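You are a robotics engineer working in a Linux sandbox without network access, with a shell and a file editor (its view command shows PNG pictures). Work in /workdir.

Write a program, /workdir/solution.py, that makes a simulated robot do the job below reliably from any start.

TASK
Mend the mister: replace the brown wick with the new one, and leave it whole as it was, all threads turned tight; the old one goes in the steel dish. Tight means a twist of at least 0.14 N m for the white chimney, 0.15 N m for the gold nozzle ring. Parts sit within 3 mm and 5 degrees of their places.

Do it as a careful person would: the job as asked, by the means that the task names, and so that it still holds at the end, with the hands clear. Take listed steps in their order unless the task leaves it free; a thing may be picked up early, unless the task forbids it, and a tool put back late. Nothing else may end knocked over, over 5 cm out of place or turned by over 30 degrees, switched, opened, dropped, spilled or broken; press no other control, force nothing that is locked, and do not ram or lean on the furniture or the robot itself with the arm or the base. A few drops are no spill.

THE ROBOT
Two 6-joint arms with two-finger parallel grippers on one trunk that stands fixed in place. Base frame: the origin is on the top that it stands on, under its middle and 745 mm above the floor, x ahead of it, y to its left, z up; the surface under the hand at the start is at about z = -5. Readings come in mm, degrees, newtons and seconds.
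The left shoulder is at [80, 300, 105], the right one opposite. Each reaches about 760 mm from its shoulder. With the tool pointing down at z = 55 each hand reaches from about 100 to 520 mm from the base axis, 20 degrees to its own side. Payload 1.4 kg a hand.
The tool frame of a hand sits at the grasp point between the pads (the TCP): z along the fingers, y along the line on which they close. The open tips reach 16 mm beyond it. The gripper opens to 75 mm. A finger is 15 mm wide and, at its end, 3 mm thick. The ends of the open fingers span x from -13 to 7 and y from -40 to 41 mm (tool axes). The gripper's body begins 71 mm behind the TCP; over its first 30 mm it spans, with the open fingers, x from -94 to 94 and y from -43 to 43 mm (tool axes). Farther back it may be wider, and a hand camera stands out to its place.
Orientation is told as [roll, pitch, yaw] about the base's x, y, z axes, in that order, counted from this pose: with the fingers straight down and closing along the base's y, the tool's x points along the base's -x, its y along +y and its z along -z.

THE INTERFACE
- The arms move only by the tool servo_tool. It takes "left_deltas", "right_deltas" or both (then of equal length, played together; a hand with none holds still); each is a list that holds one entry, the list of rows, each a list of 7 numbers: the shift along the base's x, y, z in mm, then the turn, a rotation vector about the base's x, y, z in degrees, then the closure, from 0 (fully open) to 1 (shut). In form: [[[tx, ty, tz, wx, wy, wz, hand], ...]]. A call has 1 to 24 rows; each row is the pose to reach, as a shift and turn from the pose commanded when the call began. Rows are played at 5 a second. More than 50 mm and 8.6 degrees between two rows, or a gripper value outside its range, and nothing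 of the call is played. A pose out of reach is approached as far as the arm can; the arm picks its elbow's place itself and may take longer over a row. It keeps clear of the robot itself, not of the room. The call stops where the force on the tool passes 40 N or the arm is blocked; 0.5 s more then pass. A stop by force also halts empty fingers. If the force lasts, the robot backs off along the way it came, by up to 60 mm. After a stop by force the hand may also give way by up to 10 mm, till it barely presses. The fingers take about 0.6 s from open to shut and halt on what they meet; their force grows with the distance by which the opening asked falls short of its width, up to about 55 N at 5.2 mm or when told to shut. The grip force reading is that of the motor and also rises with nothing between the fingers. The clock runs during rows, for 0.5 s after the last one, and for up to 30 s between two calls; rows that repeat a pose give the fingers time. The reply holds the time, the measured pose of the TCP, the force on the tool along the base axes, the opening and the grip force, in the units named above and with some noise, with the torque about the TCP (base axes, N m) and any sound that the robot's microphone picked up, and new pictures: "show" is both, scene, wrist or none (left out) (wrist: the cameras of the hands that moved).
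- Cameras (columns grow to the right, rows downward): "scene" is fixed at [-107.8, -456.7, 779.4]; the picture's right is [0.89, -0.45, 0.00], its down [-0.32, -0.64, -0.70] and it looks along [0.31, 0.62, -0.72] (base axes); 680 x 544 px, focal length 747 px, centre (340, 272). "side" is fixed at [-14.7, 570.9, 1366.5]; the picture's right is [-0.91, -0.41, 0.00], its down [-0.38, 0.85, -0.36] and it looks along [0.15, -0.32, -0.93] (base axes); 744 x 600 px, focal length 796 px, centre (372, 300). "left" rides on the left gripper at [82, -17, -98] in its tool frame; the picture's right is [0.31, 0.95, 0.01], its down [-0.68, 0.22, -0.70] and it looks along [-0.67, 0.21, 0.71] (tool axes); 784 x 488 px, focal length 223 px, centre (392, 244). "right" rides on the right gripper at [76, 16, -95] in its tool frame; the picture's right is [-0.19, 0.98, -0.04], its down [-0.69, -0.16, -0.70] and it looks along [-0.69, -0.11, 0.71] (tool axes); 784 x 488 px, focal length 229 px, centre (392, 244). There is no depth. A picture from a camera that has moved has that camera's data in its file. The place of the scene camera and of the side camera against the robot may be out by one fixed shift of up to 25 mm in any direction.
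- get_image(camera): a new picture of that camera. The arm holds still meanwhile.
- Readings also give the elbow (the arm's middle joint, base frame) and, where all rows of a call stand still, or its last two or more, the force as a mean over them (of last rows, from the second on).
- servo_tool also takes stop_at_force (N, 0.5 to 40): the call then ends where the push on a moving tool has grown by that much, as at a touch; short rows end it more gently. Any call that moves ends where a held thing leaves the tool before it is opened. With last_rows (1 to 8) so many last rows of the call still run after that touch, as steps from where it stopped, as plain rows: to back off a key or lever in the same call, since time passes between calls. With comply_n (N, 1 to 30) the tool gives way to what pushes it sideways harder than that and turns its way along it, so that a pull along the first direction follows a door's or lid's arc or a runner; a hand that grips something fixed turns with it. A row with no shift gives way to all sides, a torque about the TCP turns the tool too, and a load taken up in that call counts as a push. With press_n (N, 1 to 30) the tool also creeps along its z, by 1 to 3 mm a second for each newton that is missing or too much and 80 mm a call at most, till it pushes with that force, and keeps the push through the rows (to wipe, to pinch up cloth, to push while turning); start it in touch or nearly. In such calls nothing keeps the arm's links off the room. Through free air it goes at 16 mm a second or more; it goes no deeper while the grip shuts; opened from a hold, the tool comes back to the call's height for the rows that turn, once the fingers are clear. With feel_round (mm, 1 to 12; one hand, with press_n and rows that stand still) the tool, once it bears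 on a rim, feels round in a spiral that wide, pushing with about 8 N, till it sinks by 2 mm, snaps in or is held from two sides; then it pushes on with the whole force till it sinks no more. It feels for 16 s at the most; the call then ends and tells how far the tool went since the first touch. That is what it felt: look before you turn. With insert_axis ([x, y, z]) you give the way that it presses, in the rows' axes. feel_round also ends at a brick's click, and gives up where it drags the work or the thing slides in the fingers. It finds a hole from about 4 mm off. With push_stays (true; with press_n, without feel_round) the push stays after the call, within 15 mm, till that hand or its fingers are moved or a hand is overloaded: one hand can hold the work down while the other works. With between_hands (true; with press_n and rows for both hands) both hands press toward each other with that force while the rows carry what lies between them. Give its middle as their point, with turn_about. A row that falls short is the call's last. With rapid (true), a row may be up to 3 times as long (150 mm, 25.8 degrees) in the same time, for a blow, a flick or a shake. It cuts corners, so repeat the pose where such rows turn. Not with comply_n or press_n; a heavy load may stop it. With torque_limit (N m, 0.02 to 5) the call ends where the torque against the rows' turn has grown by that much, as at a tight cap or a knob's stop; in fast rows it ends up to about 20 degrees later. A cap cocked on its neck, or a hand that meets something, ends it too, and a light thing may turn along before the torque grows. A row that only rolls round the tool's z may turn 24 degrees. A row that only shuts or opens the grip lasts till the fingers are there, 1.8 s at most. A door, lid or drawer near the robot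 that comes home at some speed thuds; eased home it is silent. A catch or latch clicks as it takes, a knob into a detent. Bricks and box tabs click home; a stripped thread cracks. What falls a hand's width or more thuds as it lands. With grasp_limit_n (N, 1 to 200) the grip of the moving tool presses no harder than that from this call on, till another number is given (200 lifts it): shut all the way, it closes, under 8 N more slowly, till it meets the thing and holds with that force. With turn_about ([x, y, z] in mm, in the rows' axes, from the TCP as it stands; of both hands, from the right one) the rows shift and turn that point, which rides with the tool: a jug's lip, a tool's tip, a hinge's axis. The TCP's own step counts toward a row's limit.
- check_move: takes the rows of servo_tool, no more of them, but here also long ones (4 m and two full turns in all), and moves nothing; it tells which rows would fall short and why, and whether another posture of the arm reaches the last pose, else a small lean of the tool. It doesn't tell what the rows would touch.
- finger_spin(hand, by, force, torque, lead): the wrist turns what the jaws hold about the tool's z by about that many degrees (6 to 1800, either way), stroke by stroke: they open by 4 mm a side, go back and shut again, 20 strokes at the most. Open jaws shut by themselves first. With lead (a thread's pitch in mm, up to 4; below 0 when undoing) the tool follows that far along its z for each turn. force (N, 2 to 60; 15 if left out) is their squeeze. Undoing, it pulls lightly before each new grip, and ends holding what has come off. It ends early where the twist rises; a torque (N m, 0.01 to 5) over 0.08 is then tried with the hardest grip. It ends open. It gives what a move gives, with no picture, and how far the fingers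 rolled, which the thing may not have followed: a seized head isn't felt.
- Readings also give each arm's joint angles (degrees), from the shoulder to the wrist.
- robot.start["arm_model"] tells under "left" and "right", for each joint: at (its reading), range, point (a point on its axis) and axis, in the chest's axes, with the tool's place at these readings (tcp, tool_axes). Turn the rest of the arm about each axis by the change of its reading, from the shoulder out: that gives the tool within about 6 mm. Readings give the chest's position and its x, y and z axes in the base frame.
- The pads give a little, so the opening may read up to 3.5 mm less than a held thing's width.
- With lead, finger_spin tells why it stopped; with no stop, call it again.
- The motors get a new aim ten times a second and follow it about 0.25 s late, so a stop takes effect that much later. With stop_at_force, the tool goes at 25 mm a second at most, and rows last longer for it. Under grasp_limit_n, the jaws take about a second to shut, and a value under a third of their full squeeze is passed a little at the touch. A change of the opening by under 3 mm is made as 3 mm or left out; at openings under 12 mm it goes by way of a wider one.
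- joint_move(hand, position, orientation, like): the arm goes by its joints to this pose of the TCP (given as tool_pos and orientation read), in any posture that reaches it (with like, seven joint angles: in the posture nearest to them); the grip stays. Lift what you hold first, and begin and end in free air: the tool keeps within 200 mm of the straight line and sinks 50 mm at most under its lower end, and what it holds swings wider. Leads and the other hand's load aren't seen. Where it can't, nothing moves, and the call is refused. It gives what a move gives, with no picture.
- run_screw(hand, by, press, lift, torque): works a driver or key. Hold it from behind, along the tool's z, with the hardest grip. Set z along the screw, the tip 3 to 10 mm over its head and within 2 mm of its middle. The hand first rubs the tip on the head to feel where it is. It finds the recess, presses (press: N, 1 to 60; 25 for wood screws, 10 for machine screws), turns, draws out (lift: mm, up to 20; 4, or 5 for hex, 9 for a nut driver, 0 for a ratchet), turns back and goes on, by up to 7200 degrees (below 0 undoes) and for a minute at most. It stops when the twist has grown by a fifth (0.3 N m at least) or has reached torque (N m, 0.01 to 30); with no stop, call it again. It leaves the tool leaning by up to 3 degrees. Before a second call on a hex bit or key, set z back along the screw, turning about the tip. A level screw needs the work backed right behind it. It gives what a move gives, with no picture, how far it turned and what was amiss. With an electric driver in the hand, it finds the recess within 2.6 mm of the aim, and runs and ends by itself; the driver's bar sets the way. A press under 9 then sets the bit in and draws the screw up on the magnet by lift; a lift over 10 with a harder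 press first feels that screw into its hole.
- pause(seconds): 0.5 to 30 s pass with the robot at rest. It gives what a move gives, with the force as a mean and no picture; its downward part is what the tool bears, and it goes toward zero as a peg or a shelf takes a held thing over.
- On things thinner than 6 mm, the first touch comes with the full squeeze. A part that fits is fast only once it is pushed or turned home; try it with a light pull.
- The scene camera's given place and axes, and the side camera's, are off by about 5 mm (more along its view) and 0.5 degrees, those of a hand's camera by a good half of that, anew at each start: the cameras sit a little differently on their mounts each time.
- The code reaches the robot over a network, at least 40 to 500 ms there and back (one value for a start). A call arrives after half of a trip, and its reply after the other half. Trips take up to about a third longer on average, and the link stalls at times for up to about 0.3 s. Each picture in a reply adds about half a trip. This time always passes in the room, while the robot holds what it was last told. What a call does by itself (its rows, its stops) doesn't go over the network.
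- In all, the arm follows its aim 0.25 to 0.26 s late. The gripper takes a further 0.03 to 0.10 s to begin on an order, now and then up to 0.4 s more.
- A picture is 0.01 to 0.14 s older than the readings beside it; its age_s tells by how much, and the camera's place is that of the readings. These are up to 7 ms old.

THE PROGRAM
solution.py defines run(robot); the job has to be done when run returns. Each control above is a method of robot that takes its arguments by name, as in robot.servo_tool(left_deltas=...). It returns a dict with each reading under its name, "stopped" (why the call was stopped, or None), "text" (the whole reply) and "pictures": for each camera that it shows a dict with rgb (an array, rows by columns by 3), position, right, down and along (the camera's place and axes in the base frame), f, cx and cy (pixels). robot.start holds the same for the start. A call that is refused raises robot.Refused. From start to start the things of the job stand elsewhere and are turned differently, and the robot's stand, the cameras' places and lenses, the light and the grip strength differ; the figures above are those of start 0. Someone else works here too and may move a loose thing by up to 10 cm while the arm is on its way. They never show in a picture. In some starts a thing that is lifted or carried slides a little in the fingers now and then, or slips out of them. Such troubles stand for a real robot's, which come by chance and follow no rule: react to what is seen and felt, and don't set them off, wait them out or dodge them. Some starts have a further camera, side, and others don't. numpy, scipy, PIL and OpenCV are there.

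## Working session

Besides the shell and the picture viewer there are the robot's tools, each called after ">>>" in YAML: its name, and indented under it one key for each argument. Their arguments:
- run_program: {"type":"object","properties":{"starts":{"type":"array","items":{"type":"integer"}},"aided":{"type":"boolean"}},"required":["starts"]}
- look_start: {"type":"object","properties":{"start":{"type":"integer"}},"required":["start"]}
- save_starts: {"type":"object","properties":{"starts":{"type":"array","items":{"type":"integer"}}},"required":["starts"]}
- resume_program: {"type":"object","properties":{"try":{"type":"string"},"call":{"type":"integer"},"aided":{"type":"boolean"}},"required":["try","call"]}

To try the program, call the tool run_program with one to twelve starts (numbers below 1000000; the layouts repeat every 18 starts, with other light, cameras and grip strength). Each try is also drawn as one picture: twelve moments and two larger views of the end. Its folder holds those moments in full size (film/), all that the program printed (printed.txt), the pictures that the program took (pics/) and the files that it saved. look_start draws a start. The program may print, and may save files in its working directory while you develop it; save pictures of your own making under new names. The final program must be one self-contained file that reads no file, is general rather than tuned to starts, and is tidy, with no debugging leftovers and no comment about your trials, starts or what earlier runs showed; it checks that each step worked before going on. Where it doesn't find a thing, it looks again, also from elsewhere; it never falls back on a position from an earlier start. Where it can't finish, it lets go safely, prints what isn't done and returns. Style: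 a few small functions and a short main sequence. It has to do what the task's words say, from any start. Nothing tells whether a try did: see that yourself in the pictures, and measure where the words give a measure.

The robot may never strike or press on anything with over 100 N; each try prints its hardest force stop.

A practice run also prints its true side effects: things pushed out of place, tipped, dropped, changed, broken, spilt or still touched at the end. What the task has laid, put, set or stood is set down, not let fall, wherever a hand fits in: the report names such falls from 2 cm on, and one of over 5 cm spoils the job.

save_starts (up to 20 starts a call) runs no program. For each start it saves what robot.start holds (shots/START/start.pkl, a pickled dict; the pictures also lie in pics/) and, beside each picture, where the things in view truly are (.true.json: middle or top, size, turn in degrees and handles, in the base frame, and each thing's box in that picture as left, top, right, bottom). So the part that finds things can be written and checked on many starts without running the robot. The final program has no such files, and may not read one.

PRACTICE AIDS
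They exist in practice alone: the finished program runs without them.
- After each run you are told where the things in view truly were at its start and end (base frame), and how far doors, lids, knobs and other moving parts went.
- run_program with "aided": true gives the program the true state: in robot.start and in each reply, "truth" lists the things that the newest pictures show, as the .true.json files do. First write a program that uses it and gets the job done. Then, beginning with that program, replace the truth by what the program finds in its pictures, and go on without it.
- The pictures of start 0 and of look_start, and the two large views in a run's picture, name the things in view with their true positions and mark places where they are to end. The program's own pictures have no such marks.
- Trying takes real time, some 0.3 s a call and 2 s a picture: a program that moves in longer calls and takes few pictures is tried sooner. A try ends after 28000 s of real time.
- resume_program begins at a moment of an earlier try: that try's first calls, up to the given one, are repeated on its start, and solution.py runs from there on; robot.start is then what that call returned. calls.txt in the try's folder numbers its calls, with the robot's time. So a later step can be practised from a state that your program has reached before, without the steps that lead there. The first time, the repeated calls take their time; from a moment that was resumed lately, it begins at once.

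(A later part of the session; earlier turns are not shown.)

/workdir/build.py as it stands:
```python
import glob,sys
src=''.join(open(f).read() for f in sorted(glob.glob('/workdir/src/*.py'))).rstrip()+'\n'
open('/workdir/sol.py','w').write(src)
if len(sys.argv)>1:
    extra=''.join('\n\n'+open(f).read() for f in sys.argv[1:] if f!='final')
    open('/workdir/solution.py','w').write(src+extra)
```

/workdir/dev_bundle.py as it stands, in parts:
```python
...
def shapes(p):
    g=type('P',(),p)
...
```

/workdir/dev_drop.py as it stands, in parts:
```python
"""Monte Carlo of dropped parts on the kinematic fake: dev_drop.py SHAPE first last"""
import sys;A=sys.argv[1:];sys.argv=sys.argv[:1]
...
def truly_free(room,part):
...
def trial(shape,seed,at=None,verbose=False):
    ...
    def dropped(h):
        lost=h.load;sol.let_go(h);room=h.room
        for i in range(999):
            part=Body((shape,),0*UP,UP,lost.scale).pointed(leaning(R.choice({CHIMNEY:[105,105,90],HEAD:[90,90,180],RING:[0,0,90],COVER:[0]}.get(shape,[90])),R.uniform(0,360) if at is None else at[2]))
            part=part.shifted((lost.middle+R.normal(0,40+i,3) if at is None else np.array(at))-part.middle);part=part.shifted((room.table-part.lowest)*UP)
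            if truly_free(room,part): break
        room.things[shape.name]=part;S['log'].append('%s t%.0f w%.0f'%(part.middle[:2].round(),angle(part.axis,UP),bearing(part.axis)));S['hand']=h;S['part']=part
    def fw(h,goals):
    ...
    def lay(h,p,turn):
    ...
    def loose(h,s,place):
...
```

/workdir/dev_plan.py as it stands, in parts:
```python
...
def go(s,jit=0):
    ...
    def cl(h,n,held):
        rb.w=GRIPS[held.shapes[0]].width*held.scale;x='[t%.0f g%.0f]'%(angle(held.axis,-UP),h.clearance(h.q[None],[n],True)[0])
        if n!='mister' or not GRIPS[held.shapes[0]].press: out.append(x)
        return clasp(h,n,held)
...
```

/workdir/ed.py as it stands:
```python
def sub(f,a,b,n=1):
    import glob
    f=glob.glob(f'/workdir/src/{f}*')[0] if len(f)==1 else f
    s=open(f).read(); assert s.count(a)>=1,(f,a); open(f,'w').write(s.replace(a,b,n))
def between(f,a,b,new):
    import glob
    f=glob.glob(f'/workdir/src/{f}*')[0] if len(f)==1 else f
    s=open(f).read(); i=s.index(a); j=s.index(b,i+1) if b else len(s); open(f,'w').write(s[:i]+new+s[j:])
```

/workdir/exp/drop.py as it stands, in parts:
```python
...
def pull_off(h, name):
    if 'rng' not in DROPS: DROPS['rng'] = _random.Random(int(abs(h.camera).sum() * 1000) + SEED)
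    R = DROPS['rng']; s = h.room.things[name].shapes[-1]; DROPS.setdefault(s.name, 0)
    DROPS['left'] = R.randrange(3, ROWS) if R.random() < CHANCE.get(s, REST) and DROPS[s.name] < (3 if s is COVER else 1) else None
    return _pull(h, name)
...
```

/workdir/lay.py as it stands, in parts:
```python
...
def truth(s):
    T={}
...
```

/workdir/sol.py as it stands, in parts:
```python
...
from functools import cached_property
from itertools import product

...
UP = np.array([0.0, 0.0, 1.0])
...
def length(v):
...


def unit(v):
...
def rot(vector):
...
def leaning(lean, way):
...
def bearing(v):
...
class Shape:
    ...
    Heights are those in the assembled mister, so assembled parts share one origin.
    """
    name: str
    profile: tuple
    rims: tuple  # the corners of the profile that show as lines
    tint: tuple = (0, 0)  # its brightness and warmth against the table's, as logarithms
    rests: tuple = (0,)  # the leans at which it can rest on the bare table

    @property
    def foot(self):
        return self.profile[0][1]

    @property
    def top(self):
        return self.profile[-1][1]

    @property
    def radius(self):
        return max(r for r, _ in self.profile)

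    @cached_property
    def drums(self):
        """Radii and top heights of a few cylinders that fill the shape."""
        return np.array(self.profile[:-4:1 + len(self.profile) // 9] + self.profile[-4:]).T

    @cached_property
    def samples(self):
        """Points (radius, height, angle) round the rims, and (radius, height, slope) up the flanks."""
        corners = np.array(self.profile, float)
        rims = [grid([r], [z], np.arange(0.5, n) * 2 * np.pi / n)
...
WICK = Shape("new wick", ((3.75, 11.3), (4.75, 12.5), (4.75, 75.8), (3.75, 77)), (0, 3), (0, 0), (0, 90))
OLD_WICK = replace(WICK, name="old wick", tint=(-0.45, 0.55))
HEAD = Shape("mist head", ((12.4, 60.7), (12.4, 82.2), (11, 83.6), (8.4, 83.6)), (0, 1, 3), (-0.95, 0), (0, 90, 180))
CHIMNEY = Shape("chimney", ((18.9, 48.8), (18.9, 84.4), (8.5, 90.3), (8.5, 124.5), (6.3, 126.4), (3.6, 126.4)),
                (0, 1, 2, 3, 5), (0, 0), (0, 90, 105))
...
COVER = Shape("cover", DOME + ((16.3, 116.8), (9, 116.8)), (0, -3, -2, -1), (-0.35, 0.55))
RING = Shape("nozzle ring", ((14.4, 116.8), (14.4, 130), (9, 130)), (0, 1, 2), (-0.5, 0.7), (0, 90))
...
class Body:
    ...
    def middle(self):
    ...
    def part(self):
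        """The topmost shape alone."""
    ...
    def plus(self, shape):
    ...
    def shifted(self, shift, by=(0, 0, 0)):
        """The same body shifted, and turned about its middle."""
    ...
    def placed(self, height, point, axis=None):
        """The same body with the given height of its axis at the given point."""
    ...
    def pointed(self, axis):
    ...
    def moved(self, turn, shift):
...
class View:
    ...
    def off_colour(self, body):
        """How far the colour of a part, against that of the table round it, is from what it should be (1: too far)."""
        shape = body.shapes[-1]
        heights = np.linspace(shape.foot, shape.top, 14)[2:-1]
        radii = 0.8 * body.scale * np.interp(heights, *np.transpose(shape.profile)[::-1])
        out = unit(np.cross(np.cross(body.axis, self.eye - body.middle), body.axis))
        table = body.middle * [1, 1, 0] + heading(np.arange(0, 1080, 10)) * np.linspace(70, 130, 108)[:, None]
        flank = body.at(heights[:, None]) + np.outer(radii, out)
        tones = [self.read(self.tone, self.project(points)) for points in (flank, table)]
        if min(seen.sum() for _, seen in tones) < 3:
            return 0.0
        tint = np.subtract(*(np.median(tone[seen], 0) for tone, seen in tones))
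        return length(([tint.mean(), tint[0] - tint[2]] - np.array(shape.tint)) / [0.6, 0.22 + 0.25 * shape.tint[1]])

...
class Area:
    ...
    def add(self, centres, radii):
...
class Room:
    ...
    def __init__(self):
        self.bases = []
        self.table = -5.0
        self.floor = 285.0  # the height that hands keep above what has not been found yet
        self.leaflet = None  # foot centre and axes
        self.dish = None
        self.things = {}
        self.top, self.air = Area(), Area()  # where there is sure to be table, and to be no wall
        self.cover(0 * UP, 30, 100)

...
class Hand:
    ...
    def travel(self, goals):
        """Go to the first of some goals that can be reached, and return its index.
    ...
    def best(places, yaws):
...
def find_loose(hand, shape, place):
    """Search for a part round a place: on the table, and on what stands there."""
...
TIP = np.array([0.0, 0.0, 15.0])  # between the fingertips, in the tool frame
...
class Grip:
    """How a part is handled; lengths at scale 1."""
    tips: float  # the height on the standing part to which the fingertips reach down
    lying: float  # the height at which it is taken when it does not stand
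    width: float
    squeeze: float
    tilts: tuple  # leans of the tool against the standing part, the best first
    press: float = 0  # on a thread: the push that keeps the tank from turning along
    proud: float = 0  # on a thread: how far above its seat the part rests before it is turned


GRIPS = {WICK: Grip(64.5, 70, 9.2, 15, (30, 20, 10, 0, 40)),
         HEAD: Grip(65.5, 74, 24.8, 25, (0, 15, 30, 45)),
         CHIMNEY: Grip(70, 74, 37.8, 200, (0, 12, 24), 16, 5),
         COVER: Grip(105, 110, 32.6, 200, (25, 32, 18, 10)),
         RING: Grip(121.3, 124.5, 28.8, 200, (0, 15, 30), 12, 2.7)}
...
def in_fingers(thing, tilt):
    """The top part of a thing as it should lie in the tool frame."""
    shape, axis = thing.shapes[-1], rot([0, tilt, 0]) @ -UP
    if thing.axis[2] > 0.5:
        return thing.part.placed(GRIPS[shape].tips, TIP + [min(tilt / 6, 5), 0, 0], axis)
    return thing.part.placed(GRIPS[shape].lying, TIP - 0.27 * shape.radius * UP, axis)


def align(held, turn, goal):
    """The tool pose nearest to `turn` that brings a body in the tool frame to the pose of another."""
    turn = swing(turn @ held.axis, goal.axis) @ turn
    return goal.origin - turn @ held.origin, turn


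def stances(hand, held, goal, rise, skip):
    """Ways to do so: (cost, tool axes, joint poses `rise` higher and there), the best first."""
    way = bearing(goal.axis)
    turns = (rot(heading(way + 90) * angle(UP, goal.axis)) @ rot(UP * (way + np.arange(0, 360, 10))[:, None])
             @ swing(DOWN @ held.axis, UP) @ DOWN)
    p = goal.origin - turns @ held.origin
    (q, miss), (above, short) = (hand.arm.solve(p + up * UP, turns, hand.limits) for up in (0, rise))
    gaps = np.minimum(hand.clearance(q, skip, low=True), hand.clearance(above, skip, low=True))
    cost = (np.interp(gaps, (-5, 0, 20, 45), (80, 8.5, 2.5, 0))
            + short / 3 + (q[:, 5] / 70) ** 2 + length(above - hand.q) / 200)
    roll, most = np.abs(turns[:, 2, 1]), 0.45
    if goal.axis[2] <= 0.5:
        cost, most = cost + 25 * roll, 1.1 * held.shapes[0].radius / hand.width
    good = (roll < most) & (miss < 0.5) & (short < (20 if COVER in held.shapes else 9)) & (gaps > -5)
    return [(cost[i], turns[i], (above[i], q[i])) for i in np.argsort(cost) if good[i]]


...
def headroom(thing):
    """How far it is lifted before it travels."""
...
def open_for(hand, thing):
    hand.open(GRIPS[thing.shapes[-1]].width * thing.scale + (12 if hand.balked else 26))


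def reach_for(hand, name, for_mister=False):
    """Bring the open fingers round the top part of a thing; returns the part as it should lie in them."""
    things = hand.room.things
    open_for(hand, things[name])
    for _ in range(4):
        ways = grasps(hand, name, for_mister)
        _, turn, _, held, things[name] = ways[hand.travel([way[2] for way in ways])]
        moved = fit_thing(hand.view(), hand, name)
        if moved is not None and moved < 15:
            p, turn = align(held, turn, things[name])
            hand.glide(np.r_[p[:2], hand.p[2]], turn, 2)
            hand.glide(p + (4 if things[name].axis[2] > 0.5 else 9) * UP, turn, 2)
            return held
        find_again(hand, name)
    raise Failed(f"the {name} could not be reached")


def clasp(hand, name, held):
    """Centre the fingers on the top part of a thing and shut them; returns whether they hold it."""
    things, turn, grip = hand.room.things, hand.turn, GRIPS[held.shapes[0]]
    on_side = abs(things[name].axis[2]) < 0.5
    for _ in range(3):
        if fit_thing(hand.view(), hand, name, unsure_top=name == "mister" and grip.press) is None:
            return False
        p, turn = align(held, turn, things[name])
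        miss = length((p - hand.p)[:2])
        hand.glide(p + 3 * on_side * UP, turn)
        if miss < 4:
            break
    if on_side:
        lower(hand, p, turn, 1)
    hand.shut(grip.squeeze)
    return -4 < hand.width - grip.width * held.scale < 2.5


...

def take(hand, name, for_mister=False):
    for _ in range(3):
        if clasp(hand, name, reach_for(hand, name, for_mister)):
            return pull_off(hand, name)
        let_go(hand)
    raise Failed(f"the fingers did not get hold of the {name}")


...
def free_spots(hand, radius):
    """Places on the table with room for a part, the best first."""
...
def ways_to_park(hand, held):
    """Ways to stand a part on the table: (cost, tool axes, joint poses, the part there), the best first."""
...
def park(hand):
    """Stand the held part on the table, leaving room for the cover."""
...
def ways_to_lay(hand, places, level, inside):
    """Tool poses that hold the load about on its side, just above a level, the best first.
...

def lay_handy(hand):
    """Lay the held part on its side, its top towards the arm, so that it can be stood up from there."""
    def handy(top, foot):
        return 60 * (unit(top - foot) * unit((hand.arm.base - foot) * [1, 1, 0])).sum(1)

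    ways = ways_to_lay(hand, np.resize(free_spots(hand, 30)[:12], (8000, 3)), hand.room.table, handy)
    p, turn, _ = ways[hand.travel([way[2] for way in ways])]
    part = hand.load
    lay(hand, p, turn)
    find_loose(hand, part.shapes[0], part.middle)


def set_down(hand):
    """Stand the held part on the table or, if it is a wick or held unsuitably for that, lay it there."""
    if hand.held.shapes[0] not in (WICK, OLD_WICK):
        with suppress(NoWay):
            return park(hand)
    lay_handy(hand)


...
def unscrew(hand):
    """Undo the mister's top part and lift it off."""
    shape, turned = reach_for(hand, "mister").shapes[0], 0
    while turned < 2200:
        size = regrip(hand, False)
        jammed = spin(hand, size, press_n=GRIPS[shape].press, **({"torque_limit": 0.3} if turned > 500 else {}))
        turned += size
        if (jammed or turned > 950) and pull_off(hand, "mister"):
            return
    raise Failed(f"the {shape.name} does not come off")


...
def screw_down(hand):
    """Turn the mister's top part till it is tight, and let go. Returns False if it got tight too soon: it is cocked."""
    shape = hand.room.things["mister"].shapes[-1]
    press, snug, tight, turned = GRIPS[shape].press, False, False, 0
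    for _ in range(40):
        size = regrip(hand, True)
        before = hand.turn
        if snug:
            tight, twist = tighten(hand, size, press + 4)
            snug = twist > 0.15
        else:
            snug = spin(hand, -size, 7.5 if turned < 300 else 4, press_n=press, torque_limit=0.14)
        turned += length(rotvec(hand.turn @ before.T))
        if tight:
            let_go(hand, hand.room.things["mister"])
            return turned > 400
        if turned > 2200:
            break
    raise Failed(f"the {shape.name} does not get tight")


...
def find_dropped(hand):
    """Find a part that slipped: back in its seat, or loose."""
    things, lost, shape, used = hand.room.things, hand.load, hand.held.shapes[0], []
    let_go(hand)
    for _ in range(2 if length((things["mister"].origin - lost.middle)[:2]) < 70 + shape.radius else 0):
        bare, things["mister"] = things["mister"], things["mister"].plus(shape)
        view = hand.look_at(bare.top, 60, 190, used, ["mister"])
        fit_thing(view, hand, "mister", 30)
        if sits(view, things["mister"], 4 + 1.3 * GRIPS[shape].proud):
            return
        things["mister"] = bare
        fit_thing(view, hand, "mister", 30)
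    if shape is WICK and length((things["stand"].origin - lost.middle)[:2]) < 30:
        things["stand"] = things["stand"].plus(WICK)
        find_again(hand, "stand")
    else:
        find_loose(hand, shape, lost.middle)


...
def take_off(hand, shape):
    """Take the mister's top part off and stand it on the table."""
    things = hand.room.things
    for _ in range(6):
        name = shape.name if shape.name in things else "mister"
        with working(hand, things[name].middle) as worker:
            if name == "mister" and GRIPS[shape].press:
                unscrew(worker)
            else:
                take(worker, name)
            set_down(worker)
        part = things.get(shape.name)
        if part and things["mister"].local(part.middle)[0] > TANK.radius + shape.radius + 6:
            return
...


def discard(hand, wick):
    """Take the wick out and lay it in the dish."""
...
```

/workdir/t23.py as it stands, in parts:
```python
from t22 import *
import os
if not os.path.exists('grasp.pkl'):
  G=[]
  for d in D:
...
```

View /workdir/runs/031_start68/film.png

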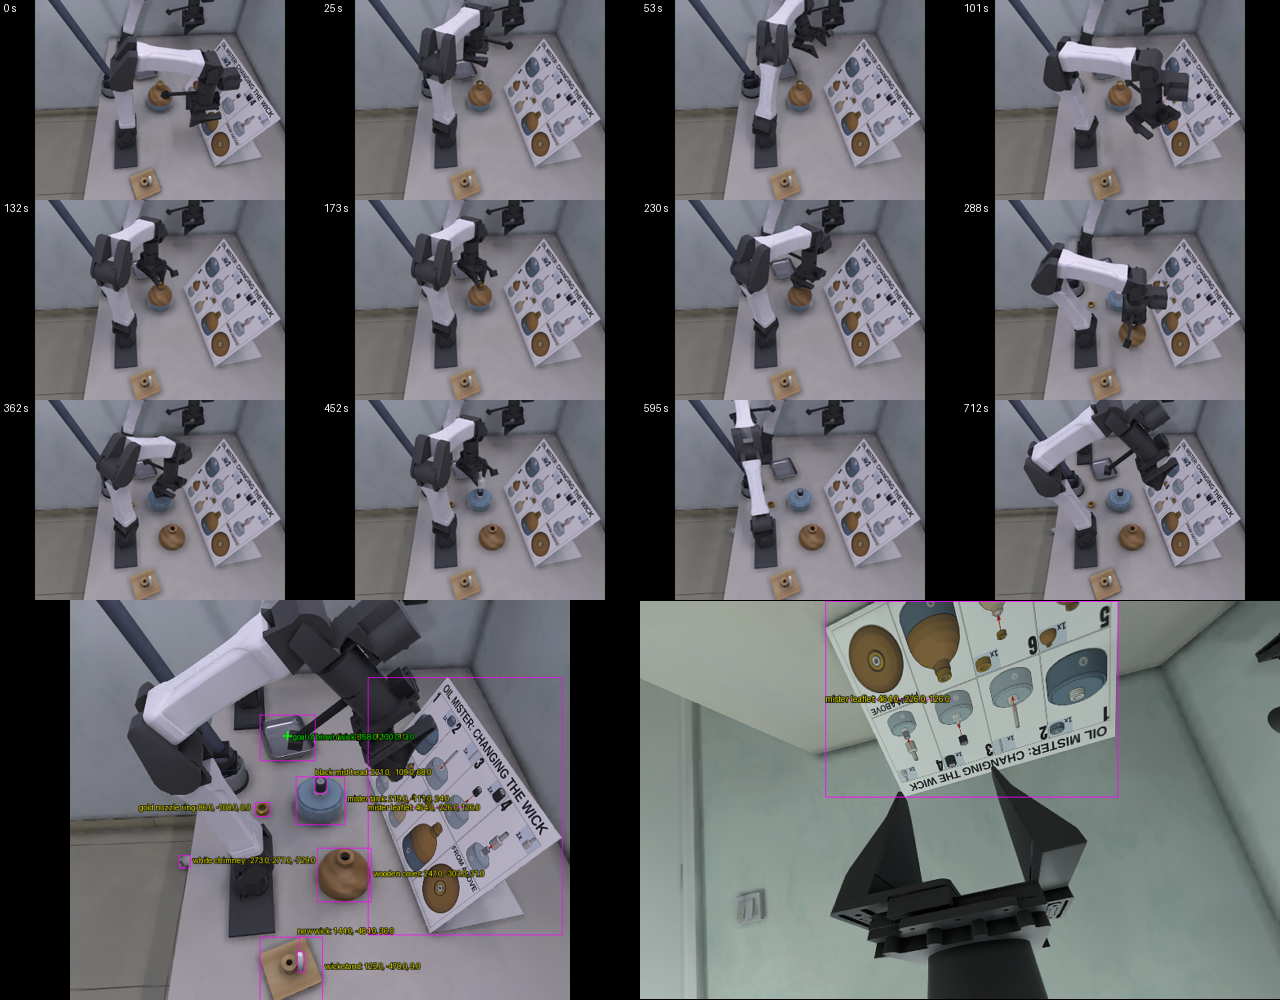

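```bash
cd /workdir && cat > e32.py <<'EOF'
from ed import sub, between
sub('b','''    @cached_property
    def drums(self):''','''    def radius_at(self, height):
        return np.interp(height, *np.transpose(self.profile)[::-1])

    @cached_property
    def drums(self):''')
sub('c','np.interp(heights, *np.transpose(shape.profile)[::-1])','shape.radius_at(heights)')
sub('d','''        self.things = {}
''','''        self.things = {}
        self.loose = set()  # parts that have dropped back on the mister
''')
sub('g','''    width: float
''','')
between('g','GRIPS = {','def align','''GRIPS = {WICK: Grip(64.5, 70, 15, (30, 20, 10, 0, 40)),
         HEAD: Grip(65.5, 74, 25, (0, 15, 30, 45)),
         CHIMNEY: Grip(70, 101, 200, (0, 12, 24), 16, 5),
         COVER: Grip(105, 110, 200, (25, 32, 18, 10)),
         RING: Grip(121.3, 124.5, 200, (0, 15, 30), 12, 2.7)}
GRIPS[OLD_WICK] = GRIPS[WICK]


def grip_width(thing):
    """The width of the top part of a thing where it is taken."""
    shape = thing.shapes[-1]
    return 2 * thing.scale * shape.radius_at(GRIPS[shape].tips if thing.stands else GRIPS[shape].lying)


def in_fingers(thing, tilt):
    """The top part of a thing as it should lie in the tool frame."""
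    shape, axis = thing.shapes[-1], rot([0, tilt, 0]) @ -UP
    if thing.stands:
        return thing.part.placed(GRIPS[shape].tips, TIP + [min(tilt / 6, 5), 0, 0], axis)
    return thing.part.placed(GRIPS[shape].lying, TIP - 0.27 * shape.radius * UP, axis)


''')
sub('b','''    @property
    def lowest(self):''','''    @property
    def stands(self):
        return self.axis[2] > 0.5

    @property
    def lowest(self):''')
sub('g','''    if goal.axis[2] <= 0.5:
        cost, most = cost + 25 * roll, 1.1 * held.shapes[0].radius / hand.width''','''    if not goal.stands:
        cost, most = cost + 25 * roll, 0.5 * grip_width(goal) / hand.width''')
sub('g','    if thing.axis[2] > 0.5:\n        rise','    if thing.stands:\n        rise')
sub('g','(4 if things[name].axis[2] > 0.5 else 9)','(4 if things[name].stands else 9)')
sub('g','GRIPS[thing.shapes[-1]].width * thing.scale +','grip_width(thing) +')
sub('g','hand.width - grip.width * held.scale < 2.5','hand.width - grip_width(things[name]) < 2.5')
sub('g','if turned > 500 else','if turned > 100 else')
sub('g','''4 + 1.3 * GRIPS[shape].proud):
            return''','''4 + 1.3 * GRIPS[shape].proud):
            return hand.room.loose.add(shape)''')
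sub('g','''            if name == "mister" and GRIPS[shape].press:
                unscrew(worker)
            else:
                take(worker, name)
''','''            screwed = name == "mister" and GRIPS[shape].press and shape not in hand.room.loose
            if screwed or not take(worker, name):
                unscrew(worker)
''')
sub('g','''False, False, 0
''','''False, False, 0
    hand.room.loose.discard(shape)
''')
sub('g','''def take(hand, name, for_mister=False):
''','''def take(hand, name, for_mister=False):
    """Grasp and lift the top part of a thing. Returns False if a thread still holds it."""
''')
sub('g','''            return hand.room.loose.add(shape)''','''            hand.room.loose.add(shape)
            return''')
sub('dev_plan.py','rb.w=GRIPS[held.shapes[0]].width*held.scale','rb.w=grip_width(h.room.things[n])')
sub('dev_drop.py','''        room.things[shape.name]=part;S''','''        if abs(part.axis[2])<.5 and at is None:
            d=unit(np.cross(part.axis,UP))*R.choice([-2,2]);far=part
            for i in range(90):
                if not truly_free(room,far.shifted(d)): part=far;S['log'].append('touch');break
                far=far.shifted(d)
        room.things[shape.name]=part;S''')
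sub('dev_drop.py','if A:','''import os
if 'LY' in os.environ: GRIPS[CHIMNEY]=replace(GRIPS[CHIMNEY],lying=float(os.environ['LY']))
if A:''')
EOF
python3 e32.py && python3 build.py; export OMP_NUM_THREADS=1 OPENBLAS_NUM_THREADS=1; (python3 dev_drop.py CHIMNEY 0 72 > mc1.txt 2>&1 & LY=74 python3 dev_drop.py CHIMNEY 0 72 > mc2.txt 2>&1; wait); for f in mc1.txt mc2.txt; do wc -l $f; grep -c LAID $f; grep -c touch $f; grep -v "^ok" $f | cut -c1-150 | head -20; done
```

```text
Still running in the background as job /tmp/bash_jobs.1000/68876e3f8897 (pid 19090).
```

```bash
cd /workdir; sed 's/ [lr]re0//g' /tmp/bash_jobs.1000/68876e3f8897/stdout
```

```text
72 mc1.txt
31
64
FAIL chimney 11 L11 touch [146. 142.] t105 w124 lpa0 LAID lai0 lpa0 LAID lai0 lpa0 LAID lai0 lpa0 LAID lai0 lpa0 LAID lai0 lpa0 LAID lai0 lp
FAIL chimney 12 L12 touch [312.  22.] t90 w68 the chimney does not sit
FAIL chimney 17 L17 touch [ 106. -167.] t105 w-159 the chimney does not sit
FAIL chimney 21 L3 touch [ 40. 172.] t105 w152 the chimney does not sit
FAIL chimney 29 L11 touch [172. 122.] t105 w-173 lai0 lpa0 LAID lai0 lpa0 LAID lai0 lpa0 LAID lai0 lpa0 LAID lai0 lpa0 LAID lai0 lpa0 LAID lai0 lpa0 L
FAIL chimney 31 L13 touch [235. 135.] t90 w-75 the chimney does not sit
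FAIL chimney 41 L5 touch [333. 308.] t105 w-2 lai0 lpa0 LAID rai0 rai0 rai0 rai0 rai0 the chimney does not sit
FAIL chimney 42 L6 touch [292. -86.] t105 w-51 the chimney does not sit
FAIL chimney 44 L8 touch [ 68. -31.] t90 w65 the chimney does not sit
FAIL chimney 47 L11 touch [138. 136.] t105 w167 lai0 lpa0 LAID lai0 lpa0 LAID lai0 lpa0 LAID lai0 lpa0 LAID lai0 lpa0 LAID lai0 lpa0 LAID lai0 lpa0 LA
FAIL chimney 57 L3 touch [50. 55.] t105 w155 the chimney does not sit
FAIL chimney 58 L4 touch [ 47. 157.] t105 w-158 lai0 lpa0 lla1 lpa0 lla1 the left arm has no free way
FAIL chimney 68 L14 touch [ 36. -62.] t90 w47 the chimney does not sit
72 mc2.txt
35
64
FAIL chimney 6 L6 touch [213.  -9.] t105 w-115 the chimney could not be taken off
FAIL chimney 12 L12 touch [312.  22.] t90 w68 the chimney does not sit
FAIL chimney 15 L15 touch [382. -46.] t90 w-101 the chimney does not sit
FAIL chimney 20 L2 touch [404. 121.] t105 w44 the chimney does not sit
FAIL chimney 29 L11 touch [172. 122.] t105 w-173 the chimney does not sit
FAIL chimney 34 L16 touch [132.  21.] t90 w95 the chimney does not sit
FAIL chimney 40 L4 touch [198.   6.] t105 w118 the chimney does not sit
FAIL chimney 43 L7 touch [359. 252.] t105 w-1 the chimney does not sit
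FAIL chimney 44 L8 touch [ 68. -31.] t90 w65 the chimney does not sit
FAIL chimney 57 L3 touch [50. 55.] t105 w155 the chimney does not sit
FAIL chimney 64 L10 touch [131.  80.] t90 w-33 the chimney does not sit
FAIL chimney 65 L11 touch [193. 285.] t105 w23 the chimney does not sit
FAIL chimney 68 L14 touch [ 36. -62.] t90 w47 the chimney does not sit
```

```bash
cd /workdir && cat > e33.py <<'EOF'
from ed import sub, between
between('g','def ways_to_park','def park(','''def ways_to_park(hand, held):
    """Ways to stand a part on the table: (cost, tool axes, joint poses, the part there), the best first."""
    shape, ways = held.shapes[0], []
    spots = free_spots(hand, shape.radius * held.scale)
    for rank, spot in enumerate(spots[::1 + min(len(spots) // 40, 4)]):
        if rank >= 40 and len(ways) > 5:
            break
        goal = held.placed(shape.foot, spot, UP)
        ways += [(cost + 0.25 * rank, turn, q, goal) for cost, turn, q in stances(hand, held, goal, 30, [])[:2]]
    return sorted(ways, key=lambda way: way[0])


''')
EOF
python3 e33.py && python3 build.py; export OMP_NUM_THREADS=1 OPENBLAS_NUM_THREADS=1; (python3 dev_drop.py CHIMNEY 11,29,41 > mc1.txt 2>&1 & python3 dev_drop.py CHIMNEY 47,58 > mc2.txt 2>&1; wait); cat mc1.txt mc2.txt | cut -c1-150
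```

```text
FAIL chimney 11 L11 touch [146. 142.] t105 w124 lre0 rre0 lpa0 LAID lai0 lpa0 LAID lai0 lpa0 LAID lai0 lpa0 LAID lai0 lpa0 LAID lai0 lpa0 LAID lai0 lp
FAIL chimney 29 L11 touch [172. 122.] t105 w-173 lai0 lpa0 LAID lai0 lpa0 LAID lai0 lpa0 LAID lai0 lpa0 LAID lai0 lpa0 LAID lai0 lpa0 LAID lai0 lpa0 L
FAIL chimney 41 L5 touch [333. 308.] t105 w-2 lre0 lai0 lpa0 LAID rai0 rai0 rai0 rai0 rai0 the chimney does not sit
FAIL chimney 47 L11 touch [138. 136.] t105 w167 lai0 lpa0 LAID lai0 lpa0 LAID lai0 lpa0 LAID lai0 lpa0 LAID lai0 lpa0 LAID lai0 lpa0 LAID lai0 lpa0 LA
FAIL chimney 58 L4 touch [ 47. 157.] t105 w-158 lai0 lpa0 lla1 lpa0 lla1 the left arm has no free way
```

```bash
cd /workdir && cat > t32.py <<'EOF'
import sys;C=sys.argv[1:];sys.argv=sys.argv[:1]
from dev_drop import *
g0=sol.grasps;n=[0]
def g(h,name,fm):
    r=g0(h,name,fm);t=h.room.things[name]
    if not t.stands and r and n[0]<3:
        n[0]+=1;best={}
        for c,_,_,held,_ in r: best.setdefault(round(-np.degrees(np.arctan2(held.axis[0],-held.axis[2]))),round(c))
        m=h.room.things['mister'];w=h.width;h.width=18
        print(h.side,t.middle.round(),round(bearing(t.axis)),best)
        if n[0]==1: print('   mister/park',{k:(len(stances(h,in_fingers(t,k),m,headroom(m.plus(CHIMNEY)),['mister'])),len(ways_to_park(h,in_fingers(t,k)))) for k in(42,-42,48,-48,55,-55,68,-68)})
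        h.width=w
    return r
sol.grasps=g
for s in C: n[0]=0;trial(CHIMNEY,int(s))
EOF
export OMP_NUM_THREADS=1 OPENBLAS_NUM_THREADS=1; (python3 t32.py 29 > mc1.txt 2>&1 & python3 t32.py 41 58 > mc2.txt 2>&1; wait); cat mc1.txt mc2.txt | cut -c1-190
```

```text
FAIL chimney 29 L11 touch [172. 122.] t105 w-173 lai0 lpa0 LAID lai0 lpa0 LAID lai0 lpa0 LAID lai0 lpa0 LAID lai0 lpa0 LAID lai0 lpa0 LAID lai0 lpa0 LAID . 122.  15.] -173 {80: 56, 90: 56, 1
   mister/park {42: (3, 74), -42: (3, 50), 48: (2, 73), -48: (1, 47), 55: (3, 66), -55: (0, 40), 68: (1, 0), -68: (0, 17)}
left [180.  75.  15.] 180 {90: 52, 100: 54, 80: 55, -100: 55, 112: 56, -90: 57, -112: 58, -125: 60, -80: 60, 125: 63}
left [180.  75.  15.] -176 {90: 52, 100: 53, -100: 55, 80: 56, 112: 56, -90: 58, -112: 58, 125: 59, -125: 61}
Stopped: the chimney does not sit
FAIL chimney 41 L5 touch [333. 308.] t105 w-2 lre0 lai0 lpa0 LAID rai0 rai0 rai0 rai0 rai0 . 308.  18.] -2 {125: 137}
   mister/park {42: (19, 80), -42: (9, 71), 48: (17, 80), -48: (7, 63), 55: (17, 80), -55: (6, 55), 68: (10, 76), -68: (4, 22)}
right [330. 105.  18.] -144 {-68: 49, -62: 50, -80: 50, -90: 53}
Stopped: the chimney does not sit
FAIL chimney 58 L4 touch [ 47. 157.] t105 w-158 lai0 lpa0 lla1 lpa0 lla1 . 157.  17.] -158 {90: 57, 100: 58, 112: 60, -100: 62, 125: 62, -112: 63, -125: 65}
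   mister/park {42: (14, 80), -42: (5, 78), 48: (13, 80), -48: (5, 76), 55: (13, 79), -55: (4, 69), 68: (8, 0), -68: (3, 38)}
Stopped: the left arm has no free way
```

```bash
cd /workdir && cat > e34.py <<'EOF'
from ed import sub, between
sub('g','''    """Lay the held part on its side, its top towards the arm, so that it can be stood up from there."""''','''    """Lay the held part on its side, far out and its top towards the arm, so that it can be stood up from there."""''')
sub('g','''    ways = ways_to_lay(hand, np.resize(free_spots(hand, 30)[:12], (8000, 3)), hand.room.table, handy)''',
'''    spots = sorted(free_spots(hand, 30), key=lambda spot: length(spot - hand.arm.base) < 345)[:20]
    ways = ways_to_lay(hand, np.resize(spots, (8000, 3)), hand.room.table, handy)''')
sub('g','''            yield worker
            hand.balked = hand.other.balked = 0
        except NoWay:
            hand.room.air.extent += 15  # the next attempt may venture a little farther
            if worker.held:
                set_down(worker)
            else:
                worker.balked += 1
    except Slipped:
        find_dropped(worker)
''','''            yield worker
        except NoWay:
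            hand.room.air.extent += 15  # the next attempt may venture a little farther
            if not worker.held:
                raise
            set_down(worker)
        hand.balked = hand.other.balked = 0
    except NoWay:
        if worker.held:
            raise
        worker.balked += 1
    except Slipped:
        find_dropped(worker)
''')
EOF
python3 e34.py && python3 build.py; export OMP_NUM_THREADS=1 OPENBLAS_NUM_THREADS=1; (python3 dev_drop.py CHIMNEY 11,29,41,47,58,1,2,3,4,5,6,7,8,9,10,13,14,15,16,35,53,71 > mc1.txt 2>&1 & python3 dev_drop.py HEAD 0 20 > mc2.txt 2>&1; wait); cat mc1.txt mc2.txt | grep "^FAIL\|LAID.*LAID" | cut -c1-150;  cat mc1.txt mc2.txt | wc -l
```

```text
ok chimney 11 L11 touch [146. 142.] t105 w124 lre0 rre0 lpa0 LAID lai0 lpa0 LAID lai0 lpa0 LAID lai0 
ok chimney 29 L11 touch [172. 122.] t105 w-173 lai0 lpa0 LAID lai0 lpa0 LAID lai0 lpa0 LAID lai0 lpa0 LAID lai0 lpa0 LAID lai0 
ok chimney 47 L11 touch [138. 136.] t105 w167 lai0 lpa0 LAID lai0 lpa0 LAID lai0 
ok chimney 3 L3 touch [115.  91.] t105 w-72 lai0 lpa0 LAID lai0 lpa0 LAID 
ok chimney 8 L8 touch [106. -95.] t105 w115 lai0 lpa0 LAID lai0 lpa0 LAID 
FAIL chimney 35 L17 touch [ 109. -144.] t105 w58 rai0 rpa0 LAID rre0 lai0 lpa0 LAID lri1 lri1 the left arm has no free way
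FAIL chimney 53 L17 touch [  40. -144.] t105 w108 rai0 rpa0 LAID rre0 lai0 lpa0 lla1 lpa0 LAID lri1 the left arm has no free way
FAIL mist head 0 L0 touch [273. 143.] t90 w15 lre0 rre0 lre0 rre0 lre0 rre0 lre0 the mist head does not sit
FAIL mist head 3 L3 touch [314.  84.] t90 w-72 lre0 rre0 lre0 rre0 lre0 rre0 lre0 the mist head does not sit
FAIL mist head 4 L4 touch [ 58. -43.] t90 w179 rre0 lre0 rre0 lre0 rre0 lre0 rre0 the mist head does not sit
FAIL mist head 5 L5 [379. 315.] t90 w-174 lre0 lre0 rre0 lre0 rre0 lre0 rre0 the mist head does not sit
FAIL mist head 11 L11 touch [264. 207.] t90 w-76 lre0 rre0 lre0 rre0 lre0 the mist head could not be taken off
FAIL mist head 13 L13 touch [180. 157.] t90 w-7 lre0 rre0 lre0 rre0 lre0 rre0 lre0 the mist head does not sit
FAIL mist head 18 L0 touch [412. 308.] t90 w101 lre0 lre0 rre0 lre0 rre0 lre0 rre0 the mist head does not sit
42
```

```bash
cd /workdir && cat > e35.py <<'EOF'
from ed import sub, between
between('g','def lay_handy(hand):','def set_down','''def lies_handy(hand, part):
    """Whether a part, once it has come down on its side, can be taken so that it can be stood up."""
    part = part.pointed(leaning(100, bearing(part.axis)))
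    part = part.shifted((hand.room.table - part.lowest) * UP)
    return any(cost < 10 for tilt in (55, -55) for cost, *_ in stances(hand, in_fingers(part, tilt), part, 45, []))


def lay_handy(hand):
    """Lay the held part on its side, its top towards the arm, for a better grip."""
    spots = np.resize(free_spots(hand, 30)[:300], (12000, 3))
    ways = ways_to_lay(hand, spots, hand.room.table,
                       lambda top, foot: 60 * (unit(top - foot) * unit(hand.arm.base - foot)).sum(1))
    ways = [*islice((way for way in ways[:300] if lies_handy(hand, hand.held.moved(way[1], way[0]))), 4), *ways]
    p, turn, _ = ways[hand.travel([way[2] for way in ways])]
    part = hand.load
    lay(hand, p, turn)
    find_loose(hand, part.shapes[0], part.middle)


''')
sub('a','from itertools import product','from itertools import islice, product')
EOF
python3 e35.py && python3 build.py; export OMP_NUM_THREADS=1 OPENBLAS_NUM_THREADS=1; (python3 dev_drop.py CHIMNEY 11,29,41,47,58,3,8,35,53,71,1,2,4,5,6,7 > mc1.txt 2>&1 & python3 dev_drop.py CHIMNEY 9,10,13,14,15,16,18,19,20,22,23,24,25,26,27,28 > mc2.txt 2>&1; wait); cat mc1.txt mc2.txt | grep "^FAIL\|LAID.*LAID\|rror" | cut -c1-150;  cat mc1.txt mc2.txt | wc -l
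```

```text
ok chimney 11 L11 touch [146. 142.] t105 w124 lre0 rre0 lpa0 LAID lai0 lpa0 LAID lai0 lpa0 LAID 
32
```

```bash
cd /workdir && sed -i 's/^SEED = .*/SEED = 2; CHANCE = {CHIMNEY: 0.75, COVER: 0.0}; REST = 0.0; ROWS = 42/; s/R.randrange(3, ROWS)/R.randrange(9, ROWS)/' exp/drop.py && python3 build.py exp/dbg.py exp/drop.py && python3 -c "import solution"
```

```text
(no output)
```

>>> run_program:
  starts: [72,73,74,75,76,77]
  aided: true

```text
start 72: the program ran to its end; ended at 1017 s after 691 calls; force stops 0; side effects: none; picture: runs/032_start72/film.png
truly, at the start (base frame, mm): mister tank middle [179.0, 45.0, 25.0], turned -55.0 degrees; new wick middle [131.0, -126.0, 36.0], turned 101.0 degrees; wooden cover middle [179.0, 45.0, 76.0], turned -55.0 degrees; white chimney middle [179.0, 45.0, 83.0], turned -55.0 degrees; gold nozzle ring middle [179.0, 45.0, 119.0], turned -55.0 degrees; mist dish top [289.0, 498.0, -1.0], turned -84.0 degrees; mister leaflet middle [515.0, 155.0, 128.0], turned -93.0 degrees; steel dish middle [289.0, 498.0, 6.0], turned -84.0 degrees; wick stand middle [112.0, -118.0, 11.0], turned -109.0 degrees
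truly, at the end (base frame, mm): mister tank middle [178.0, 43.0, 25.0], turned -61.0 degrees; new wick middle [178.0, 43.0, 39.0], turned 114.0 degrees; wooden cover middle [177.0, 44.0, 76.0], turned -61.0 degrees; white chimney middle [178.0, 43.0, 83.0], turned -129.0 degrees; gold nozzle ring middle [178.0, 43.0, 119.0], turned -138.0 degrees; brown wick middle [305.0, 500.0, 4.0], turned 8.0 degrees; mist dish top [289.0, 499.0, -1.0], turned -84.0 degrees; mister leaflet middle [515.0, 155.0, 128.0], turned -93.0 degrees; wick stand middle [112.0, -118.0, 11.0], turned -109.0 degrees; steel dish middle [289.0, 499.0, 6.0], turned -84.0 degrees
[]  691  1017 END cpu 76 pics 81

start 73: the program ran to its end; ended at 1224 s after 739 calls; force stops 0; side effects: none; picture: runs/032_start73/film.png
truly, at the start (base frame, mm): mister tank middle [295.0, 314.0, 31.0], turned -177.0 degrees; new wick middle [-22.0, 198.0, 44.0], turned 163.0 degrees; wooden cover middle [295.0, 313.0, 89.0], turned -178.0 degrees; white chimney middle [295.0, 314.0, 97.0], turned -177.0 degrees; gold nozzle ring middle [295.0, 314.0, 138.0], turned -177.0 degrees; mist dish top [574.0, 295.0, 0.0], turned -151.0 degrees; mister leaflet middle [351.0, -59.0, 129.0], turned -151.0 degrees; steel dish middle [574.0, 295.0, 7.0], turned -151.0 degrees
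truly, at the end (base frame, mm): mister tank middle [293.0, 313.0, 31.0], turned -177.0 degrees; new wick middle [293.0, 313.0, 47.0], turned -98.0 degrees; wooden cover middle [292.0, 313.0, 89.0], turned -158.0 degrees; white chimney middle [293.0, 313.0, 97.0], turned -114.0 degrees; gold nozzle ring middle [293.0, 313.0, 138.0], turned -76.0 degrees; brown wick middle [584.0, 276.0, 6.0], turned -39.0 degrees; mist dish top [575.0, 296.0, 0.0], turned -151.0 degrees; mister leaflet middle [351.0, -60.0, 129.0], turned -151.0 degrees; steel dish middle [575.0, 296.0, 7.0], turned -151.0 degrees
[' chimney at ']  739  1224 END cpu 142 pics 88

start 74: the program ran to its end; ended at 1139 s after 698 calls; force stops 0; side effects: none; picture: runs/032_start74/film.png
truly, at the start (base frame, mm): mister tank middle [339.0, 163.0, 28.0], turned -130.0 degrees; new wick middle [207.0, 206.0, 39.0], turned -117.0 degrees; wooden cover middle [339.0, 163.0, 80.0], turned -130.0 degrees; white chimney middle [339.0, 163.0, 88.0], turned -130.0 degrees; gold nozzle ring middle [339.0, 163.0, 125.0], turned -130.0 degrees; mist dish top [746.0, 62.0, 0.0], turned 162.0 degrees; mister leaflet middle [459.0, -159.0, 129.0], turned 175.0 degrees; wick stand middle [180.0, 214.0, 12.0], turned -143.0 degrees; steel dish middle [746.0, 62.0, 7.0], turned 162.0 degrees
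truly, at the end (base frame, mm): mister tank middle [336.0, 161.0, 28.0], turned -132.0 degrees; new wick middle [336.0, 161.0, 42.0], turned -179.0 degrees; wooden cover middle [337.0, 161.0, 80.0], turned -165.0 degrees; white chimney middle [336.0, 161.0, 88.0], turned -115.0 degrees; gold nozzle ring middle [336.0, 161.0, 125.0], turned 1.0 degrees; brown wick middle [738.0, 77.0, 5.0], turned -137.0 degrees; mist dish top [746.0, 62.0, 0.0], turned 162.0 degrees; mister leaflet middle [459.0, -159.0, 129.0], turned 175.0 degrees; wick stand middle [180.0, 214.0, 12.0], turned -143.0 degrees
[' chimney at ']  698  1139 END cpu 106 pics 84

start 75: the program ran to its end; ended at 104 s after 43 calls; force stops 0; side effects: none; picture: runs/032_start75/film.png
truly, at the start (base frame, mm): mister tank middle [202.0, 157.0, 32.0], turned -68.0 degrees; new wick middle [151.0, -194.0, 45.0], turned 158.0 degrees; wooden cover middle [202.0, 157.0, 90.0], turned -68.0 degrees; white chimney middle [202.0, 157.0, 98.0], turned -68.0 degrees; gold nozzle ring middle [202.0, 157.0, 139.0], turned -68.0 degrees; mist dish top [171.0, 442.0, 3.0], turned -81.0 degrees; mister leaflet middle [431.0, 157.0, 131.0], turned -92.0 degrees; steel dish middle [171.0, 442.0, 10.0], turned -81.0 degrees; wick stand middle [170.0, -186.0, 16.0], turned -79.0 degrees
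truly, at the end (base frame, mm): mister tank middle [202.0, 157.0, 32.0], turned -68.0 degrees; new wick middle [151.0, -194.0, 45.0], turned 158.0 degrees; wooden cover middle [202.0, 157.0, 90.0], turned -68.0 degrees; white chimney middle [202.0, 157.0, 98.0], turned -68.0 degrees; gold nozzle ring middle [202.0, 157.0, 139.0], turned -68.0 degrees; mist dish top [171.0, 442.0, 3.0], turned -81.0 degrees; wick stand middle [170.0, -186.0, 16.0], turned -79.0 degrees; mister leaflet middle [431.0, 157.0, 131.0], turned -92.0 degrees; steel dish middle [171.0, 442.0, 10.0], turned -81.0 degrees
Stopped: the left arm does not get through. Not done: take off the nozzle ring, take off the cover, take off the chimney, take off the mist head, lay the old wick in the dish, fit the new wick, fit the mist head, fit the chimney, fit the cover, fit the nozzle ring.
[]   43   104 END cpu 40 pics 9

start 76: the program ran to its end; ended at 1246 s after 726 calls; force stops 0; side effects: none; picture: runs/032_start76/film.png
truly, at the start (base frame, mm): mister tank middle [140.0, -49.0, 30.0], turned -86.0 degrees; new wick middle [213.0, -210.0, 43.0], turned -36.0 degrees; wooden cover middle [140.0, -49.0, 86.0], turned -86.0 degrees; white chimney middle [140.0, -49.0, 93.0], turned -86.0 degrees; gold nozzle ring middle [140.0, -49.0, 132.0], turned -86.0 degrees; mist dish top [184.0, 400.0, 2.0], turned -99.0 degrees; mister leaflet middle [487.0, 91.0, 130.0], turned -101.0 degrees; wick stand middle [198.0, -227.0, 15.0], turned -95.0 degrees; steel dish middle [184.0, 400.0, 8.0], turned -99.0 degrees
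truly, at the end (base frame, mm): mister tank middle [144.0, -43.0, 30.0], turned -92.0 degrees; new wick middle [143.0, -44.0, 46.0], turned 78.0 degrees; black mist head middle [142.0, -44.0, 75.0], turned -92.0 degrees; wooden cover middle [144.0, -43.0, 86.0], turned -110.0 degrees; white chimney middle [144.0, -43.0, 93.0], turned -58.0 degrees; gold nozzle ring middle [144.0, -43.0, 132.0], turned -169.0 degrees; brown wick middle [198.0, 417.0, 7.0], turned -172.0 degrees; mist dish top [184.0, 401.0, 2.0], turned -99.0 degrees; mister leaflet middle [487.0, 91.0, 130.0], turned -101.0 degrees; wick stand middle [198.0, -227.0, 15.0], turned -95.0 degrees; steel dish middle [184.0, 401.0, 8.0], turned -99.0 degrees
[' chimney at ']  726  1246 END cpu 88 pics 89

start 77: the program ran to its end; ended at 1071 s after 691 calls; force stops 0; side effects: none; picture: runs/032_start77/film.png
truly, at the start (base frame, mm): mister tank middle [375.0, 241.0, 31.0], turned 149.0 degrees; new wick middle [162.0, 167.0, 43.0], turned -164.0 degrees; wooden cover middle [375.0, 241.0, 84.0], turned 149.0 degrees; white chimney middle [375.0, 241.0, 91.0], turned 149.0 degrees; gold nozzle ring middle [375.0, 241.0, 129.0], turned 149.0 degrees; mist dish top [735.0, 180.0, 4.0], turned 171.0 degrees; mister leaflet middle [454.0, -116.0, 133.0], turned 174.0 degrees; wick stand middle [150.0, 150.0, 16.0], turned -160.0 degrees; steel dish middle [735.0, 180.0, 11.0], turned 171.0 degrees
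truly, at the end (base frame, mm): mister tank middle [378.0, 234.0, 31.0], turned 141.0 degrees; wooden cover middle [378.0, 233.0, 84.0], turned 139.0 degrees; white chimney middle [378.0, 233.0, 91.0], turned 115.0 degrees; gold nozzle ring middle [378.0, 233.0, 129.0], turned 14.0 degrees; brown wick middle [741.0, 171.0, 9.0], turned 120.0 degrees; mist dish top [737.0, 181.0, 4.0], turned 171.0 degrees; mister leaflet middle [454.0, -116.0, 133.0], turned 174.0 degrees; wick stand middle [150.0, 150.0, 16.0], turned -160.0 degrees
[' chimney at ']  691  1071 END cpu 79 pics 82
```

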